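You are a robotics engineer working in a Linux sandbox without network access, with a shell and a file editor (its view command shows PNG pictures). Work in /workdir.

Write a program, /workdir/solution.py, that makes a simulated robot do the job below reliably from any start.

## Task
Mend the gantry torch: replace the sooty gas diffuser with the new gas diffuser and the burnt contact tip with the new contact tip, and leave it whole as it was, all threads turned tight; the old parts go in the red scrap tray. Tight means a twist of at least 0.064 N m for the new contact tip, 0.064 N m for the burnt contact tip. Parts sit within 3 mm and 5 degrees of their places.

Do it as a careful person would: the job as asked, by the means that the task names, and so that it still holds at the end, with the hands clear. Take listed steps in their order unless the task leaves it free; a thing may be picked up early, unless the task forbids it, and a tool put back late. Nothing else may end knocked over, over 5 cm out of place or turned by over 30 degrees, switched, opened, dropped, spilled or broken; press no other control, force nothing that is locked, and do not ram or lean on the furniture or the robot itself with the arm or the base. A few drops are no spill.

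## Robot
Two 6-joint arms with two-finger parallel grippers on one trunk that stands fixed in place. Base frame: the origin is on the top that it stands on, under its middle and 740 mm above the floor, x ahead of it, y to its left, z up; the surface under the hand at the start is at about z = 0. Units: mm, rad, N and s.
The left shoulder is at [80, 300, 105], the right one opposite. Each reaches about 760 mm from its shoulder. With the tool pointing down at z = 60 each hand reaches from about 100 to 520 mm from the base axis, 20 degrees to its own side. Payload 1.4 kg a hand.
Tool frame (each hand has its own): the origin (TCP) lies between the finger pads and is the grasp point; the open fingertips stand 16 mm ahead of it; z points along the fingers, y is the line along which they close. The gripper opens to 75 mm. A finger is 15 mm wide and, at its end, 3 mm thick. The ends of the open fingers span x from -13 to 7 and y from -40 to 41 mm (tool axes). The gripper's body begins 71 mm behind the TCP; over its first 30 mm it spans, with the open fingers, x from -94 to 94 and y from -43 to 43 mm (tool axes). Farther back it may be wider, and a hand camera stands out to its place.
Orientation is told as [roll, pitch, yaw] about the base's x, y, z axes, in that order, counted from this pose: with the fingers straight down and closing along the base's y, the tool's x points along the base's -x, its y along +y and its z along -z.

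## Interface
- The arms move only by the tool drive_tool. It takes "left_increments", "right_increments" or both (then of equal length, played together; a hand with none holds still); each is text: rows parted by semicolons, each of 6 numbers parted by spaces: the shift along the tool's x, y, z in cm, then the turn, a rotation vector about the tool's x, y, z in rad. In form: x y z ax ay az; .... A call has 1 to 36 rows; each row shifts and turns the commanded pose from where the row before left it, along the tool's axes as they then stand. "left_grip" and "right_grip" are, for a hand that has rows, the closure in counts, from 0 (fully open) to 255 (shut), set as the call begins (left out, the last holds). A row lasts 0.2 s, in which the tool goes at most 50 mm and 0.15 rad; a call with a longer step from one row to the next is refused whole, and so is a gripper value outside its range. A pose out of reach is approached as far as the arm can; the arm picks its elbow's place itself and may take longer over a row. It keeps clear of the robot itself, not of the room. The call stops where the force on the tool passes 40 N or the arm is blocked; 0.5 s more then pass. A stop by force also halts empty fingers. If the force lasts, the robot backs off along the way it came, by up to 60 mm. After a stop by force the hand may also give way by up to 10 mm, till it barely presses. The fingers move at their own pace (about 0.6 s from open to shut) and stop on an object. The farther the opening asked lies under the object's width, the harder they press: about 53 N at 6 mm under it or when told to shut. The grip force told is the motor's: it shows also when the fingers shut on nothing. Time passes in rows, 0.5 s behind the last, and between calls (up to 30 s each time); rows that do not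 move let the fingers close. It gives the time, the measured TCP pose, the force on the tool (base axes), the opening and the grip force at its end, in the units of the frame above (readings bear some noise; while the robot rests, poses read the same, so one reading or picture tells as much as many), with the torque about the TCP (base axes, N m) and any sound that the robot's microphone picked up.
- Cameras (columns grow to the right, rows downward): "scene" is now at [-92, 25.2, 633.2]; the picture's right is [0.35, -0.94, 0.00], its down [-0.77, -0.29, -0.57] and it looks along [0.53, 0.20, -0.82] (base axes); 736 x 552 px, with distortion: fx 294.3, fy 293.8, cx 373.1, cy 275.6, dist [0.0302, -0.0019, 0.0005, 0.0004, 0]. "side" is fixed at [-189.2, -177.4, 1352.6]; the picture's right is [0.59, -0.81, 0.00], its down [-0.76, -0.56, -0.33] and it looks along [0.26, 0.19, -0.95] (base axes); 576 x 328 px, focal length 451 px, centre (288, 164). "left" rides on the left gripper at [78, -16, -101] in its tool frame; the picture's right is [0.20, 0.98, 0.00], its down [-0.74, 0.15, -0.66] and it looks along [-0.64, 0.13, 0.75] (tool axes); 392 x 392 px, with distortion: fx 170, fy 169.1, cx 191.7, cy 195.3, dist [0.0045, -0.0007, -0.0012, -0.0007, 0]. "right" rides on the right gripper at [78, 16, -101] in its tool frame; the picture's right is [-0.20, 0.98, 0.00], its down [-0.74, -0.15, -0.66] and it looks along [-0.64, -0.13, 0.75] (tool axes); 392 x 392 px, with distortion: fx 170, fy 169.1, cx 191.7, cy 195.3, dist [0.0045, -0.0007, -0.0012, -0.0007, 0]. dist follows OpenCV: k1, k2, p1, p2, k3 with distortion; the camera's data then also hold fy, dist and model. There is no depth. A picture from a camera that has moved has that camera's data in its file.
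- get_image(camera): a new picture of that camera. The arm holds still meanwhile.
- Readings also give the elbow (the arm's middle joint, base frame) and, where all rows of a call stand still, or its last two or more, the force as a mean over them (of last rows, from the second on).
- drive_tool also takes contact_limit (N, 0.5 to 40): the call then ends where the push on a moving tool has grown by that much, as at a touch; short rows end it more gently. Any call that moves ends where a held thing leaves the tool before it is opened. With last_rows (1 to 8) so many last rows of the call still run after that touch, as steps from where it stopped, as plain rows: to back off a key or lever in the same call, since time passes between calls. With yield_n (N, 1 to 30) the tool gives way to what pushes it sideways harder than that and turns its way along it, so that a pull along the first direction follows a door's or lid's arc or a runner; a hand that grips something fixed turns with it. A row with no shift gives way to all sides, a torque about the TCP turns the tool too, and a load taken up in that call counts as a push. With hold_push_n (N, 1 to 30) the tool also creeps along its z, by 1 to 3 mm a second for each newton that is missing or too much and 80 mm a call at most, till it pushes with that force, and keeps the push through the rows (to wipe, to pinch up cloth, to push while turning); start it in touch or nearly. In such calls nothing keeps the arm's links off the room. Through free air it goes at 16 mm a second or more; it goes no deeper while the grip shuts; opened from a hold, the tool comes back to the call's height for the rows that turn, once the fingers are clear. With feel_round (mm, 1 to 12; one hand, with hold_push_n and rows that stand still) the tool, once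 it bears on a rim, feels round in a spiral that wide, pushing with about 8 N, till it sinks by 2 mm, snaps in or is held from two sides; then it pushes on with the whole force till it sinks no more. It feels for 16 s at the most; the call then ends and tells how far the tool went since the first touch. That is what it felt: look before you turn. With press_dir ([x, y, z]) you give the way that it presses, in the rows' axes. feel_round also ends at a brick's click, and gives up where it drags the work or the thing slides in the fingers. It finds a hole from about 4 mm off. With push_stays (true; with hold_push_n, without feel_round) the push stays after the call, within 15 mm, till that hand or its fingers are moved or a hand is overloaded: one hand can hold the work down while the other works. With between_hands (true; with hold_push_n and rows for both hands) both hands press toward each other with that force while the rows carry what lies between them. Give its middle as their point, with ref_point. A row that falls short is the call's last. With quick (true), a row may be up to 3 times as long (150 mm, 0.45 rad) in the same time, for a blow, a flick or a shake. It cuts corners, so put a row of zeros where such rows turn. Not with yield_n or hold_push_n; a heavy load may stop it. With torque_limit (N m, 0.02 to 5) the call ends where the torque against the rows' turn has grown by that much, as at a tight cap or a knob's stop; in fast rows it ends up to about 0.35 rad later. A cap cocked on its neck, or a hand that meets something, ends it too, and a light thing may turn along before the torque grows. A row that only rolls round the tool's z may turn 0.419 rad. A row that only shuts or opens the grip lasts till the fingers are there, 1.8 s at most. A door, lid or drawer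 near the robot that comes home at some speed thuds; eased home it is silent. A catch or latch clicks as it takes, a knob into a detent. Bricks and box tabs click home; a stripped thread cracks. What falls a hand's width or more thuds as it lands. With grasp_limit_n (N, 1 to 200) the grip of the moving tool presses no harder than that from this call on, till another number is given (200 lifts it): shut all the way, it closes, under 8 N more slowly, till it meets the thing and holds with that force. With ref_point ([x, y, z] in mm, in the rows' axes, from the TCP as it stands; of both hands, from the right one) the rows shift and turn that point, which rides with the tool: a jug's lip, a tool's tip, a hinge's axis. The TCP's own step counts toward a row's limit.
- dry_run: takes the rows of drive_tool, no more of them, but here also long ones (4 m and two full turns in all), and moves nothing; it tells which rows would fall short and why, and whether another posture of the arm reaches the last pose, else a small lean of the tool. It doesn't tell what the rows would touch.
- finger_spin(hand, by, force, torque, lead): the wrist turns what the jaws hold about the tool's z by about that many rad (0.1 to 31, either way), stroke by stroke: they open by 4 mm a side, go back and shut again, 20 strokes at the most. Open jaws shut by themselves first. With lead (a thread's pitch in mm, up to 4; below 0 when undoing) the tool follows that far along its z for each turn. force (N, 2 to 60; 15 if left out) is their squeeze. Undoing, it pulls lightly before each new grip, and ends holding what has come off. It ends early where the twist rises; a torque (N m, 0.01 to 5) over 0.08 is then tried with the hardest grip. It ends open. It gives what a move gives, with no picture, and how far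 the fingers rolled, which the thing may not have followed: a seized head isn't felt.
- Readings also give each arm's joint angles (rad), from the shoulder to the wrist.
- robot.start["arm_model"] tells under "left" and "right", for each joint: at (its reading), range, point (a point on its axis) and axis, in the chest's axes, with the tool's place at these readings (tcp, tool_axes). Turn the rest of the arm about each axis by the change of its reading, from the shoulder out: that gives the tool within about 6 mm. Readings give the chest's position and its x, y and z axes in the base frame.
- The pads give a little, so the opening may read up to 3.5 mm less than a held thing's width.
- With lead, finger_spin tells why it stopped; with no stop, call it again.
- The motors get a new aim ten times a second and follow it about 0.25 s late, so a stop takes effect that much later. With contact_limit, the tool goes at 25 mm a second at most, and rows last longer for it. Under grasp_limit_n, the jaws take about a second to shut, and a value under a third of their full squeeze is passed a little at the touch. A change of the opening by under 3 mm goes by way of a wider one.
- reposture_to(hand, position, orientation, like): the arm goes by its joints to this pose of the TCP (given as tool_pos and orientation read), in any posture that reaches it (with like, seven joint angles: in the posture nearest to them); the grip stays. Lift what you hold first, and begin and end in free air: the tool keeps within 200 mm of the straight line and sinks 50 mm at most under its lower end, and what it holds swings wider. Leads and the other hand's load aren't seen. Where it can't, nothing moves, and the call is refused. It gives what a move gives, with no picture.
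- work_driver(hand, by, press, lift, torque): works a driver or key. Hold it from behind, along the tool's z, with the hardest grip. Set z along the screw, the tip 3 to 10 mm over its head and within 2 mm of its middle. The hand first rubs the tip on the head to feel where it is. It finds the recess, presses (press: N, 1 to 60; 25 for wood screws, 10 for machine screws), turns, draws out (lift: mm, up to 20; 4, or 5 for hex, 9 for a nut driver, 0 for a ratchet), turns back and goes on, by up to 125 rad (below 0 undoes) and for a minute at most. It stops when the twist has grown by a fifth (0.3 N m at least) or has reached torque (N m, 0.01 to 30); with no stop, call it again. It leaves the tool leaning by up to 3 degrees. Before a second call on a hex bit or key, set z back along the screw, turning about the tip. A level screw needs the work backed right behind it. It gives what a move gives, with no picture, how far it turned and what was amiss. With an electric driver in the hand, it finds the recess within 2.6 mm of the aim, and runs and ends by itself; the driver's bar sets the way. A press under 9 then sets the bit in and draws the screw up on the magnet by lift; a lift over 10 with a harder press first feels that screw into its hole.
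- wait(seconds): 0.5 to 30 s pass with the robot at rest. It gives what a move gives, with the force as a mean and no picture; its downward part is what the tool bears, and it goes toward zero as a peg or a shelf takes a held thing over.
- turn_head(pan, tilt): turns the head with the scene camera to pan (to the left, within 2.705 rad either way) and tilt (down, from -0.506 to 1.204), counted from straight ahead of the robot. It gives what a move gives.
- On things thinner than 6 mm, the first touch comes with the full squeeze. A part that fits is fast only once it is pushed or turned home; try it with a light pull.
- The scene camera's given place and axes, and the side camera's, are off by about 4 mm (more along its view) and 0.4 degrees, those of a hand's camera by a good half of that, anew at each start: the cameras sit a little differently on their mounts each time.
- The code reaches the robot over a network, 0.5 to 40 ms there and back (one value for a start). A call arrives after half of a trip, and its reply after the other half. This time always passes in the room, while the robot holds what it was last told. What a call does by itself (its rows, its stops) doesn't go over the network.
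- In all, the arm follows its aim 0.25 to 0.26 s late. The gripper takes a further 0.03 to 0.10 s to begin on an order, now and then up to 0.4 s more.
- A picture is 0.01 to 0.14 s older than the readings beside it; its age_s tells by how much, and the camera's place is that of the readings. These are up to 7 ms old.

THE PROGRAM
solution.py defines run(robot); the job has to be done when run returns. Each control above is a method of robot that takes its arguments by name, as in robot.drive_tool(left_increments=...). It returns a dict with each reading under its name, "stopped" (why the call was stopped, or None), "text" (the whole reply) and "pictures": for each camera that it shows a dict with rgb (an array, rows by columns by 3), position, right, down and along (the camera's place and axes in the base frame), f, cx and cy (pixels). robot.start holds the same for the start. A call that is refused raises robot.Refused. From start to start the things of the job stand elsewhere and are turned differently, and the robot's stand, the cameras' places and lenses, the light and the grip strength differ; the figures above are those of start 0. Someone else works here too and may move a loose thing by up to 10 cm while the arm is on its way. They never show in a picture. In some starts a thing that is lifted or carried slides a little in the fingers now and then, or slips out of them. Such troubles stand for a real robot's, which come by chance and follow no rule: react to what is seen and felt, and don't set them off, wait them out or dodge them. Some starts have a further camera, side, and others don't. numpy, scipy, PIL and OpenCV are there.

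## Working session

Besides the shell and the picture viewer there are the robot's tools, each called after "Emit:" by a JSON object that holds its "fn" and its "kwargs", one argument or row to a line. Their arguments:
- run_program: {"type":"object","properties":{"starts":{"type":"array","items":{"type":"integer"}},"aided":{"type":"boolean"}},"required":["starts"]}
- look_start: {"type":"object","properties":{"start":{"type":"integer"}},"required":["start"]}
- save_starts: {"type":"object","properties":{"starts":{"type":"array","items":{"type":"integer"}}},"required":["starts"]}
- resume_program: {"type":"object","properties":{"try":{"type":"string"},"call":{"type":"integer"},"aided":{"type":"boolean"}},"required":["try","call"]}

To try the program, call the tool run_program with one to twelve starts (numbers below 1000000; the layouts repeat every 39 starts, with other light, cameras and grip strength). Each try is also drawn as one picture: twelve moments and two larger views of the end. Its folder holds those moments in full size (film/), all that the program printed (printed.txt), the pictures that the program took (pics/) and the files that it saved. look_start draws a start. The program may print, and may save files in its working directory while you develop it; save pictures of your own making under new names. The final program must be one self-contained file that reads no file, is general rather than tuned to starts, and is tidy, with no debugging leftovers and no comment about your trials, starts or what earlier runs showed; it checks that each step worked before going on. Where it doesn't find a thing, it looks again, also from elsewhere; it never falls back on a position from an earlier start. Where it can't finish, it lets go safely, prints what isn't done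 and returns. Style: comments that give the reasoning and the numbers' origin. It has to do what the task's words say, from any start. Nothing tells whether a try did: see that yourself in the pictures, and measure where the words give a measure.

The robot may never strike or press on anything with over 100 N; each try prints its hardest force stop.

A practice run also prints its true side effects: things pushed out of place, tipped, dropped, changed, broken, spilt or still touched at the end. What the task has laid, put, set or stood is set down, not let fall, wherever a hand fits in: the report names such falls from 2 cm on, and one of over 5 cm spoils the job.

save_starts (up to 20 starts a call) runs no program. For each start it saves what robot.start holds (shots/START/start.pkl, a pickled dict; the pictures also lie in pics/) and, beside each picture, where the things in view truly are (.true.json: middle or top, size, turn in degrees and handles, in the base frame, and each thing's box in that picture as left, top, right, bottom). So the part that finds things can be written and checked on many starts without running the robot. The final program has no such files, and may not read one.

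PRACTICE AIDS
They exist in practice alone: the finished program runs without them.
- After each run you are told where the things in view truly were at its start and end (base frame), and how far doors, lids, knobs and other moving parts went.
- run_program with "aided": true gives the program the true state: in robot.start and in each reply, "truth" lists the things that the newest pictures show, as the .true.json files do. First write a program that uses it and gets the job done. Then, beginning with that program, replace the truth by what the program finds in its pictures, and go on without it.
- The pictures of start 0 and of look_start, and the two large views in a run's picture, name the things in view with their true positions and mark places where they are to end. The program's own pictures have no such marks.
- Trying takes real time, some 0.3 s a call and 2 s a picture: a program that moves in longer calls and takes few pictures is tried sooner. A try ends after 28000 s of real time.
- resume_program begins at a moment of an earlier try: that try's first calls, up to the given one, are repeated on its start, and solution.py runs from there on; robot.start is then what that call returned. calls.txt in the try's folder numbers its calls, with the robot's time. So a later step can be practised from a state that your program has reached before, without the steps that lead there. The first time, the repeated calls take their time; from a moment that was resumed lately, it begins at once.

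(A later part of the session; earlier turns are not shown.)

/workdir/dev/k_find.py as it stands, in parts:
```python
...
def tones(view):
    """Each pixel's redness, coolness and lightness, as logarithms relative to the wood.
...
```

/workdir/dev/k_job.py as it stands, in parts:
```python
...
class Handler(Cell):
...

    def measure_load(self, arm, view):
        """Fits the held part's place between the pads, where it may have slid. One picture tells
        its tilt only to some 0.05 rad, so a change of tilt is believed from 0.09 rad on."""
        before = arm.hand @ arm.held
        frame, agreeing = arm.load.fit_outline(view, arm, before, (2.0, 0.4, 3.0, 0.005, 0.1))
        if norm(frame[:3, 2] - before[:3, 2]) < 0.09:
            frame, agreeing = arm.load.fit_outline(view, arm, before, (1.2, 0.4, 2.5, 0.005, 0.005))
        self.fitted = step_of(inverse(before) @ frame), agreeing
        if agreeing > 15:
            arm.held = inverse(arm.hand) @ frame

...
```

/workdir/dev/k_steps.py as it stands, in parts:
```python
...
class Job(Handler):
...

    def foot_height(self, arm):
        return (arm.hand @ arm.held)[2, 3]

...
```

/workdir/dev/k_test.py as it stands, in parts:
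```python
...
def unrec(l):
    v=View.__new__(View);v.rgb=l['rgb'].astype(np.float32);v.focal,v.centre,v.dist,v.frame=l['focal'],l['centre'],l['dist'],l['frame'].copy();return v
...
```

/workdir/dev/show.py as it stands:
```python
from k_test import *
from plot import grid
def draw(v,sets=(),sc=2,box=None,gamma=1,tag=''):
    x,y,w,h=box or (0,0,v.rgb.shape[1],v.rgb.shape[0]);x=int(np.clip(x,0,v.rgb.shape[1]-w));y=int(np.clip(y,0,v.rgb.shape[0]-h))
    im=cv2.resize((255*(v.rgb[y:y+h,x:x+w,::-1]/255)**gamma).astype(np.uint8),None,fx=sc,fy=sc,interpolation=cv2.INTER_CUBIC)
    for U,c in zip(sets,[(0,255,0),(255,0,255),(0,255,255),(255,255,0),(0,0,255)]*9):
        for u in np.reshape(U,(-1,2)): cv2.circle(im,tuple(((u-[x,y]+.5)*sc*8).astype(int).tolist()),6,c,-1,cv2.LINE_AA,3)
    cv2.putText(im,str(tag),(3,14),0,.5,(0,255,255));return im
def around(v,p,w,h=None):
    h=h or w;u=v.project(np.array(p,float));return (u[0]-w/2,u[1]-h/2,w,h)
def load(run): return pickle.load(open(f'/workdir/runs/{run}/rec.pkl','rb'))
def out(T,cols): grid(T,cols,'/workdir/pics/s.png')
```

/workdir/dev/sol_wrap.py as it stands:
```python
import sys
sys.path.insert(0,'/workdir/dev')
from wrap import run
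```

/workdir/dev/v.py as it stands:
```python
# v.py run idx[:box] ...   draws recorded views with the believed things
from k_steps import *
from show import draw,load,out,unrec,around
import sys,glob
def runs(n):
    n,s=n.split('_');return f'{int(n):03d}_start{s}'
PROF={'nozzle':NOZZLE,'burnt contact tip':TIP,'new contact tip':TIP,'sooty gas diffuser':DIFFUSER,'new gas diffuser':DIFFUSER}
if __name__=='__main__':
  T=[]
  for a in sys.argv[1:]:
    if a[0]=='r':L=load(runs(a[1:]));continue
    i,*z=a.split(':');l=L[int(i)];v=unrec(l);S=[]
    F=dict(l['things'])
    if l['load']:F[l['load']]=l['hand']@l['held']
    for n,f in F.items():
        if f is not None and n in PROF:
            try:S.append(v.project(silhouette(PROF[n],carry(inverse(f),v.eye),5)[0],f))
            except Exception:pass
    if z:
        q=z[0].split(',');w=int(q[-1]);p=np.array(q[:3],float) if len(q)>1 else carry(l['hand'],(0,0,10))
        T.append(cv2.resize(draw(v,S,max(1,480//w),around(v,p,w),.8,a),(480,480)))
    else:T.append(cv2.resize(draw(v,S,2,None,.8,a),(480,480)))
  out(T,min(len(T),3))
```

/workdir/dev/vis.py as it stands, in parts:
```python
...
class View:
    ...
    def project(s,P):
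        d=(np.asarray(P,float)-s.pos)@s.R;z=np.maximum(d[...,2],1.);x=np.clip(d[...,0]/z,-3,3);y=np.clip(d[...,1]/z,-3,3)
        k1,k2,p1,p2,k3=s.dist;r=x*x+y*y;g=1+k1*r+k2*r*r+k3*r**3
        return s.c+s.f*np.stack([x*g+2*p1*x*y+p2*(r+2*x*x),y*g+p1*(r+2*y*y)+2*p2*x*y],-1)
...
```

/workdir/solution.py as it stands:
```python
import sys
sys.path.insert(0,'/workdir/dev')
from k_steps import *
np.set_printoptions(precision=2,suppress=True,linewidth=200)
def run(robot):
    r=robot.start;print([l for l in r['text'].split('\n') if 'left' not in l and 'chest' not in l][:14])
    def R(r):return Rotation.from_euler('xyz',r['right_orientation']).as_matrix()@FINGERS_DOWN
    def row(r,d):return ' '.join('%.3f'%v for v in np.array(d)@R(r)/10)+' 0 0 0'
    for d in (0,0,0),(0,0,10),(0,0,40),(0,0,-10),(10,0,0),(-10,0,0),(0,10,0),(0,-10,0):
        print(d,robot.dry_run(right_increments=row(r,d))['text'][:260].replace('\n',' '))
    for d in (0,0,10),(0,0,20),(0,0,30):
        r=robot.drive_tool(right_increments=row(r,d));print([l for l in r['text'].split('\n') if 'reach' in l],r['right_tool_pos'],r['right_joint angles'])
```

```bash
cd /workdir/dev; cp sol_wrap.py ../solution.py; for s in 4 8 11; do ./lg 22 $s "fit_nozzle" | tail -12; echo; done; ./lg 22 4 fit_tip 34; for s in 1 2 4 5 8 11; do echo $s; ./lg 22 $s "" 500| grep "foot_height\|measure_load\|tighten" | uniq | tr '\n' ';' | sed 's/F\[[^]]*\]//g;s/foot_height/fh/g;s/measure_load/ml/g'; echo; done
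```

```text
 507 1281 bring r [ -0.4 -5. 218.9] h59 l0.27 o27.2 goal [ 0. 0. 65.]
 509 1283 sight_torch #46 True r [ -4.2 -3.9 200.1] h60 l0.26 o27.2 sd0.2 load err [ 0.5 0.1 -0.2]
 524 1307 foot_height [-0.6 -0.4 88.9] F[-0.4 0.1 -1.3]
 524 1307 foot_height [-0.6 -0.4 88.9] F[-0.4 0.1 -1.3]
 525 1309 foot_height [-0.1 0.2 75.2] F[ 0.2 -1.5 1.7]
 525 1309 let_go r [ -2.3 -3.3 134.4] h59 l0.29 o27.4 foot [-0.1 0.2 75.2] F[ 0.2 -1.5 1.7]
 532 1328 approach nozzle cost9 op45 arc0 r [ 0. 0.8 232.8] h29 l0.29 o45.5
 533 1328 sight_torch #47 True r [ 0. 0.9 232.7] h29 l0.29 o45.5 sd0.2
 541 1343 shut_on r [ -3.3 -1.8 133.7] h31 l0.28 o27.2 F[0.8 0. 0.8]
 544 1349 let_go r [ -1.3 -1.6 124.4] h30 l0.30 o27.1 foot F[-0.4 0.9 8. ]
 548 1354 sight_torch #48 True r [ -0.2 -1. 180.5] h30 l0.30 o40.2 sd0.2
 548 1354 fit_nozzle [ 1.2 0.4 0.2 0.6 -0.9 -0. ] 135

 457 1124 foot_height [-1.7 2.5 98.7] F[ 0.6 -0.9 2.5]
 467 1140 foot_height [-0.2 1.1 88.8] F[ 0.1 0.3 -2.9]
 467 1140 foot_height [-0.2 1.1 88.8] F[ 0.1 0.3 -2.9]
 468 1142 foot_height [ 0.3 0.8 75.7] F[-2.4 0.7 -0.2]
 468 1142 let_go l [ -1.8 3.9 134.1] h-59 l0.43 o27.8 foot [ 0.3 0.8 75.7] F[-2.4 0.7 -0.2]
 475 1163 approach nozzle cost11 op45 arc0 l [ -4.2 1.5 232.5] h-45 l0.44 o45.5
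 476 1163 sight_torch #46 True l [ -4.1 1.6 232.1] h-45 l0.44 o45.5 sd0.3
 483 1176 shut_on l [ -2.7 2.7 134.3] h-44 l0.42 o27.1 F[-0.4 0.5 -0.4]
 488 1188 !! drive_tool ['heard: snap'] None
 488 1188 let_go l [ -1.8 1.7 123.6] h-44 l0.46 o27.1 foot F[-0.9 1.3 7.5]
 492 1193 sight_torch #47 True l [ -1.2 1.7 180. ] h-45 l0.47 o40.8 sd0.2
 492 1193 fit_nozzle [ 1.1 -0.7 -0.9 -0.5 -0.8 -0. ] 125

 419 1096 sight_torch #42 True l [ -3.7 2.5 202. ] h-45 l0.26 o27.1 sd0.2 load err [ 1.6 -1.4 -0.7]
 432 1117 foot_height [ 0.5 -0.2 89.5] F[ 0.5 -2. -0.3]
 432 1117 foot_height [ 0.5 -0.2 89.5] F[ 0.5 -2. -0.3]
 433 1119 foot_height [-0.2 -0.8 73.4] F[-0.4 1. -1.2]
 433 1119 let_go l [ -4. 2.8 135.9] h-45 l0.28 o27.1 foot [-0.2 -0.8 73.4] F[-0.4 1. -1.2]
 440 1140 approach nozzle cost11 op45 arc0 l [ -2. -2.1 233.1] h-60 l0.44 o45.8
 441 1140 sight_torch #43 True l [ -1.3 -1.5 232.8] h-59 l0.44 o45.8 sd0.3
 448 1154 shut_on l [ -2.1 2.8 134.2] h-59 l0.42 o27.3 F[1. 2.3 0.2]
 454 1168 !! drive_tool ['heard: snap'] None
 454 1168 let_go l [ -2.1 -0.1 123.6] h-60 l0.48 o27.3 foot F[-3.7 4.3 13.9]
 458 1174 sight_torch #44 True l [ -0.2 -1.2 179. ] h-60 l0.49 o40.3 sd0.3
 458 1174 fit_nozzle [ 0.1 -0.8 0.8 0. -0.7 0. ] 122

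 228 598 fit_tip ========
 230 603 sees new contact tip [-108.3 9.6 5.5] lying-149 fit0.78 err [ 2.7 0.6 -0.5]
 230 603 sees nozzle [-127.8 162.9 38. ] up fit0.96 err [-0.8 -0.1 0. ]
 230 603 survey #28
 233 621 approach new contact tip cost0 op29 arc0 r [-110.2 9.7 94.3] h29 l0.28 o29.5
 234 621 sight_torch #29 True r [-110.3 9.6 94.2] h29 l0.28 o29.5 sd0.3
 234 621 sees new contact tip [-110.4 8.4 5.5] lying-149 fit0.92 err [ 0.6 -0.6 -0.5]
 236 624 sight_torch #30 True r [-111.4 8.1 46.3] h30 l0.27 o29.5 sd0.3
 236 624 sees new contact tip [-109.8 8.7 5.5] lying-149 fit0.93 err [ 1.2 -0.3 -0.5]
 241 633 shut_on r [-109.5 9.2 18.5] h30 l0.28 o11.7 F[ 1.1 -0.6 -0.3]
 242 636 lift r [-109.9 9. 95.1] h30 l0.28 o11.7
 245 640 sight_torch #31 True r [ -0.5 -106.4 90.9] h-29 l0.27 o11.7 sd0.3 load err [ 0.9 -0.2 -1.1]
 245 640 measure_load [ 0.3 -0.4 -0.1 0. 0.1 0. ] 38 -> err [ 0.8 -0.6 -0.8]
 245 640 bring r [ -0.5 -106.4 90.9] h-29 l0.27 o11.7 goal [ 20.6 -117. 5.5]
 247 645 let_go r [ 0.4 -106.5 18.3] h-30 l0.27 o11.7 foot [ 19.2 -118. 5.4] F[0.4 1. 5.7]
 254 663 approach new contact tip cost6 op29 arc0 r [ -4.8 -104.5 91. ] h149 l0.52 o28.9
 255 663 sight_torch #32 True r [ -4.8 -104.3 91. ] h149 l0.52 o28.9 sd0.3
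 255 663 sees new contact tip [ -0.4 -104.8 5.5] lying150 fit0.83 err [-0.4 1.2 -0.5]
 257 666 sight_torch #33 True r [ -5. -101.2 44.7] h150 l0.52 o28.9 sd0.3
 257 666 sees new contact tip [ -1.9 -103.4 5.5] lying150 fit0.89 err [-1.9 2.6 -0.5]
 267 683 shut_on r [ -4.2 -96.7 17.9] h150 l0.52 o11.7 F[-2.3 -0.4 1.7]
 268 686 lift r [ -1.1 -94.9 92.8] h150 l0.51 o11.7
 271 693 sight_torch #34 False r [ -5.4 -8.2 176. ] h45 l1.08 o11.7 sd1.4 load err [ 1.3 -0.3 4.1]
 271 693 measure_load [ 0.1 -0.4 -3.6 -0.1 -0. -0. ] 52 -> err [ 1.7 -0.3 0.4]
 271 693 bring r [ -5.4 -8.2 176. ] h45 l1.08 o11.7 goal [ 0. 0. 94.]
 273 695 sight_torch #35 True r [ -7. -8.3 137. ] h44 l1.06 o11.7 sd0.3 load err [1.1 0.4 0.3]
 280 707 foot_height [ 1.6 0.4 98.9] F[-1.3 -1. 0.5]
 283 713 holds_fast True rose 0.1 r [-11.3 0.8 129.4] h0 l1.07 o11.7
 283 713 let_go r [-11.3 0.8 129.4] h0 l1.07 o11.7 foot [ 1.7 -0.1 98.2] F[ 6.1 -1.8 -7.5]
 290 733 approach new contact tip cost1 op28 arc9 r [ 1.7 1.9 173.7] h90 l0.31 o28.0
 291 733 sight_torch #36 True r [ 1.1 2.4 173.4] h90 l0.31 o28.0 sd0.2
 307 770 shut_on r [ -0. -3.7 124.6] h90 l0.27 o11.0 F[ 1.7 -1.4 0.4]
 317 799 shut_on r [ 0.1 -2.8 125.1] h90 l0.28 o10.8 F[-0.6 -0.9 0.4]
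 328 829 shut_on r [ 0.3 -3. 124.8] h90 l0.29 o11.0 F[-1.1 -0.9 -0.1]
1
 45 114 ml [ 3. -0.3 -2.5 0.2 -0.5 -0. ] 94 -> err [ 0.8 1.4 -0.7]; 158 450 ml [ 0.8 -0.2 1.2 0.2 -0.1 0. ] 23 -> err [0.2 0.6 1. ]; 185 511 ml [ 0.2 0.1 -0. 0. 0. -0. ] 29 -> err [ 0.2 -0.1 1.1]; 208 559 ml [ 0.5 -0.1 0.6 -0. 0. 0. ] 29 -> err [-0.5 -0.2 1. ]; 214 568 fh [-1. 0.1 93.6] ; 215 570 fh [-1.1 -0.1 80.1] ;
2
 66 168 ml [ 5. -0.6 -0.9 -0.2 -5.5 0. ] 98 -> err [ 1.2 -0.5 -1.4]; 193 532 ml [ 0.8 0.1 1.1 -0.1 -0.1 0. ] 33 -> err [-0.3 2. 1.7]; 213 573 ml [ 0.6 0. 0.9 0. 0. -0. ] 29 -> err [-0.7 -0.1 0.9]; 239 622 ml [0.1 0.3 0.7 0. 0. 0. ] 27 -> err [ 0.6 -0.5 0. ]; 246 632 fh [ 0.4 0.2 93.5] ; 247 635 fh [-0.5 -0.2 79.5] ;
4
 44 108 ml [ 3.6 -0.8 -4.6 -0.3 -0.4 0. ] 110 -> err [ 3.3 2.5 -2.9]; 171 480 ml [ 0. -0.2 0.9 0.1 -0.1 0. ] 29 -> err [0.5 0. 1.2]; 192 528 ml [ 0.3 -0.1 0.5 -0. 0. 0. ] 30 -> err [0.8 0.6 1.5]; 216 580 ml [-0.2 -0.2 0.4 -0. -0. -0. ] 13 -> err [ 0.7 0.1 -0.3]; 223 590 fh [ 0.3 1.3 93.9] ; 224 592 fh [-0.1 0.9 78.4] ; 245 640 ml [ 0.3 -0.4 -0.1 0. 0.1 0. ] 38 -> err [ 0.8 -0.6 -0.8]; 271 693 ml [ 0.1 -0.4 -3.6 -0.1 -0. -0. ] 52 -> err [ 1.7 -0.3 0.4]; 280 707 fh [ 1.6 0.4 98.9] ; 483 1234 tighten [0.08, 0.26] friction 0.03; 507 1281 ml [ 0.5 0.1 -0.4 0.3 -0.1 0. ] 100 -> err [ 1.4 0.1 -0.3]; 524 1307 fh [-0.6 -0.4 88.9] ; 525 1309 fh [-0.1 0.2 75.2] ;
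5
 42 106 ml [ 4. -0.3 -1.2 0. -0.3 -0. ] 101 -> err [ 1.8 2. -0.7]; 166 454 ml [ 0.3 -0.3 -0.7 0.1 -0.1 0. ] 26 -> err [3.3 0.5 1.6]; 195 523 ml [ 0.5 0.1 0.8 0. 0. -0. ] 23 -> err [0.1 1.5 2.1]; 225 582 ml [ 0.4 -0.3 0.3 -0. 0. 0. ] 33 -> err [1.8 0.4 0.1]; 243 610 fh [ -1.3 0.6 100.5] ; 243 610 fh [ -1.9 0.4 100.9] ; 250 622 fh [ -1.7 -1.3 101.2] ; 250 622 fh [ -1.4 -1.2 101. ] ; 258 636 fh [ -1. 0.7 101.3] ; 263 644 fh [ -4.6 -1.6 101.2] ; 273 661 fh [ -2.5 -1.6 101.3] ; 279 671 fh [ 0.8 -0.4 88.6] ; 280 674 fh [ 0.8 0.3 79.5] ;
8
 43 106 ml [ 7. 0.3 -1.2 0.2 -6.8 -0. ] 106 -> err [ 2.3 -1. -0.7]; 177 481 ml [ 0.7 0.1 1. -0.2 -0.1 -0. ] 29 -> err [-0.8 -0.4 1.5]; 201 528 ml [ 0.4 0.1 0.8 0. 0. -0. ] 29 -> err [-0.7 -0. 1. ]; 226 575 ml [-0.1 -0.5 1. -0. 0. 0. ] 24 -> err [1.2 0.3 0.2]; 233 586 fh [ 1.5 0.4 91.3] ; 234 588 fh [ 1.3 0.9 79. ] ; 283 676 ml [-1. -0.4 -0.1 0.1 -0. 0. ] 46 -> err [3.2 2. 3.6]; 295 694 fh [ 0.9 1.3 100.4] ; 422 1059 tighten [-0.04, 0.2] friction 0.03; 440 1098 ml [ 1.4 0.6 -0.1 0.4 -0.1 -0. ] 105 -> err [ 1.3 -1.8 -0.9]; 457 1124 fh [-0.4 0.8 97.3] ; 457 1124 fh [-1.7 2.5 98.7] ; 467 1140 fh [-0.2 1.1 88.8] ; 468 1142 fh [ 0.3 0.8 75.7] ;
11
 45 114 ml [ 6. -0.2 -0.4 -0. -5.9 0. ] 103 -> err [ 0.6 -0.4 1.2]; 162 466 ml [ 0.8 0.2 0.8 -0.1 -0.1 -0. ] 26 -> err [-2.3 -0.8 1.5]; 183 509 ml [ 0.6 -0.1 0.8 -0. -0. 0. ] 34 -> err [-1.4 -1. 0.8]; 212 565 ml [ 0.1 -0.3 1.4 -0. 0. 0. ] 26 -> err [ 0.8 -0.7 1.2]; 218 574 fh [-0.2 0.1 92.5] ; 219 576 fh [-0.2 -0.3 79.7] ; 240 620 ml [ 0.1 0.4 -0.5 0. -0.1 -0. ] 23 -> err [ 2.3 -1.7 -0.5]; 246 629 fh [ -0.7 0.8 101.1] ; 399 1054 tighten [0.07, 0.18] friction 0.03; 417 1094 ml [ 2.2 0.5 -2.2 0.2 -0.2 -0. ] 95 -> err [ 0.9 -1.2 -1.5]; 432 1117 fh [ 0.5 -0.2 89.5] ; 433 1119 fh [-0.2 -0.8 73.4] ;
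```

```bash
cd /workdir/dev; cat > t9.py <<'E'
from v import *
np.set_printoptions(precision=2,suppress=True,linewidth=220)
for r,i,p in ('22_2',35,(36,5,8)),('22_2',39,(36,5,8)),('22_11',0,(-42,-37,8)),('22_5',28,(-41,-72,0)),('22_5',0,(-41,-72,0)):
    l=load(runs(r))[i];v=unrec(l);T=np.stack(tones(v),-1);u=v.project(np.array(p)+np.arange(-6,52,5)[:,None]*UP).round().astype(int)
    print(r,i);print(T[u[:,1],u[:,0]].T)
E
python3 t9.py; python3 v.py r22_11 0:-42,-37,31,50 r22_2 7:0,0,31,80 34:36,5,31,60 r22_1 27:75,-231,6,50 31:75,-231,6,60 r22_4 32:0,-105,6,100; ./lg 22 2 prepare 40 | grep "sees new con"; ./lg 22 11 prepare 400 | grep "sees new con"
```

```text
22_2 35
[[-0.65 -0.25 -0.23 -0.3  -0.19  0.23  0.22  0.24  0.23  0.32  0.27  0.25]
 [ 1.34  0.67  0.66  0.73  0.58 -0.18 -0.13 -0.18 -0.14 -0.43 -0.38 -0.34]
 [-0.84 -1.07 -1.   -1.04 -0.97 -0.79 -0.87 -0.9  -0.87 -0.6  -0.58 -0.53]]
22_2 39
[[-0.73 -0.84 -0.33 -0.18 -0.15 -0.03  0.12  0.38  0.37  0.51  0.16  0.15]
 [ 1.42  1.6   0.82  0.49  0.43  0.22  0.01 -0.44 -0.46 -0.92 -0.17 -0.2 ]
 [-0.91 -1.45 -1.53 -1.62 -1.36 -1.32 -1.   -1.36 -1.25 -1.34 -0.19 -0.17]]
22_11 0
[[ 0.19  0.34  0.42  0.45  0.3   0.17  0.5   0.49  0.49  0.05 -0.07 -0.03]
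 [-0.09 -0.56 -0.78 -0.88 -0.47 -0.19 -0.99 -1.   -1.16 -0.04  0.17  0.14]
 [-1.25 -0.7  -0.8  -0.81 -0.42 -0.06 -0.83 -0.86 -0.94  0.22  0.53  0.28]]
22_5 28
[[-0.    0.25  0.51  0.49  0.52  0.52  0.36  0.47  0.49  0.51  0.21  0.17]
 [ 0.01 -0.44 -1.08 -0.96 -1.05 -1.13 -0.56 -0.9  -0.9  -0.97 -0.28 -0.23]
 [-0.49 -1.   -1.1  -0.99 -0.98 -0.97 -0.58 -0.91 -0.91 -0.95 -0.04 -0.17]]
22_5 0
[[ 0.07  0.15  0.46  0.45  0.48  0.5   0.45  0.5   0.57  0.35  0.15  0.19]
 [-0.09 -0.26 -1.04 -0.9  -0.95 -1.02 -0.82 -1.01 -1.33 -0.57 -0.14 -0.28]
 [-0.47 -0.64 -1.18 -1.03 -0.97 -1.02 -0.82 -0.97 -1.14 -0.55  0.02 -0.23]]
 8 13 sees new contact tip NO (true [36. 5. 31.])
 32 82 sees new contact tip NO (true [36. 5. 31.])
 35 90 sees new contact tip NO (true [36. 5. 31.])
 38 96 sees new contact tip NO (true [36. 5. 31.])
 42 110 sees new contact tip NO (true [36. 5. 31.])
 45 116 sees new contact tip NO (true [36. 5. 31.])
 49 129 sees new contact tip [64. 38.8 5.5] lying50 fit0.68 err [ 28. 33.8 -25.5]
 51 135 sees new contact tip NO (true [36. 5. 31.])
 73 186 sees new contact tip NO (true [36. 5. 31.])
 8 12 sees new contact tip [-43.9 -37.7 30.5] up fit0.67 err [-1.9 -0.7 -0.5]
 32 83 sees new contact tip [-43.8 -37.8 30.5] up fit0.76 err [-1.8 -0.8 -0.5]
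 52 131 sees new contact tip [-44. -37.8 30.5] up fit0.77 err [-2. -0.8 -0.5]
 53 131 sees new contact tip [-43.9 -37.7 30.5] up fit0.76 err [-1.9 -0.7 -0.5]
 170 480 sees new contact tip [-43.9 -37.7 30.5] up fit0.75 err [-1.9 -0.7 -0.5]
 191 524 sees new contact tip [-43.9 -37.8 30.5] up fit0.76 err [-1.9 -0.8 -0.5]
 225 589 sees new contact tip [-43.9 -37.8 30.5] up fit0.76 err [-1.9 -0.8 -0.5]
 230 602 sees new contact tip [-42.4 -39.5 30.5] up fit0.92 err [-0.4 -2.5 -0.5]
 232 604 sees new contact tip [-42.6 -39.5 30.5] up fit0.97 err [-0.6 -2.5 -0.5]
```

View /workdir/pics/s.png

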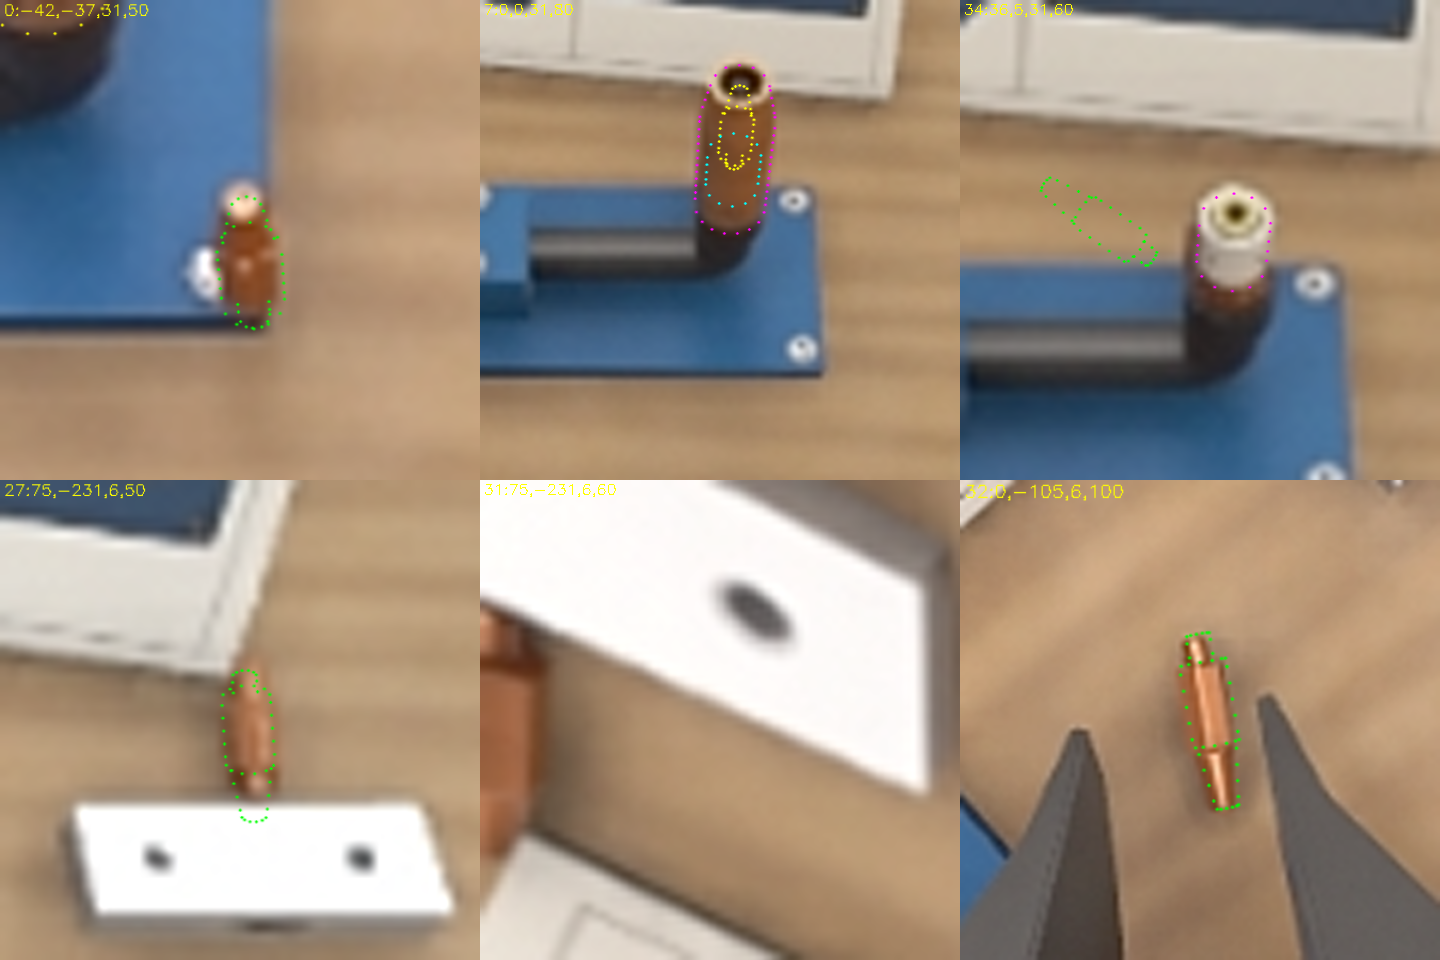

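```bash
cd /workdir; ls; ls dev runs | head -100; wc -l dev/k_*.py
```

```text
dev
mont.py
pics
runs
shots
solution.py
start0
tab.py
dev:
L6.pkl
L6b.pkl
L7.pkl
__pycache__
ba0.py
ba1.py
ba2.py
ba2g.py
ba3.py
base.py
cam.py
crop.py
e.py
ed.py
fing.py
fit0.py
k_arm.py
k_cell.py
k_find.py
k_geom.py
k_job.py
k_room.py
k_steps.py
k_test.py
k_vis.py
kin0.py
lg
play.py
plot.py
sheet.py
show.py
sol_wrap.py
t1.py
t2.py
t3.py
t4.py
t5.py
t6.py
t7.py
t8.py
t9.py
v.py
vis.py
wrap.py

runs:
002_start1
004_start3
005_start3
005_start7
006_start9
007_start20
007_start26
007_start9
008_start20
008_start9
009_start25
009_start9
010_start9
011_start9
012_start9
013_start9
014_start9
015_start9
016_start9
017_start12
017_start2
017_start38
018_start12
019_start0
020_start0
021_start0
021_start5
022_start1
022_start11
022_start2
022_start4
022_start5
022_start8
023_start5
  245 dev/k_arm.py
  254 dev/k_cell.py
  281 dev/k_find.py
  153 dev/k_geom.py
  257 dev/k_job.py
  161 dev/k_room.py
  336 dev/k_steps.py
   43 dev/k_test.py
  292 dev/k_vis.py
 2022 total
```

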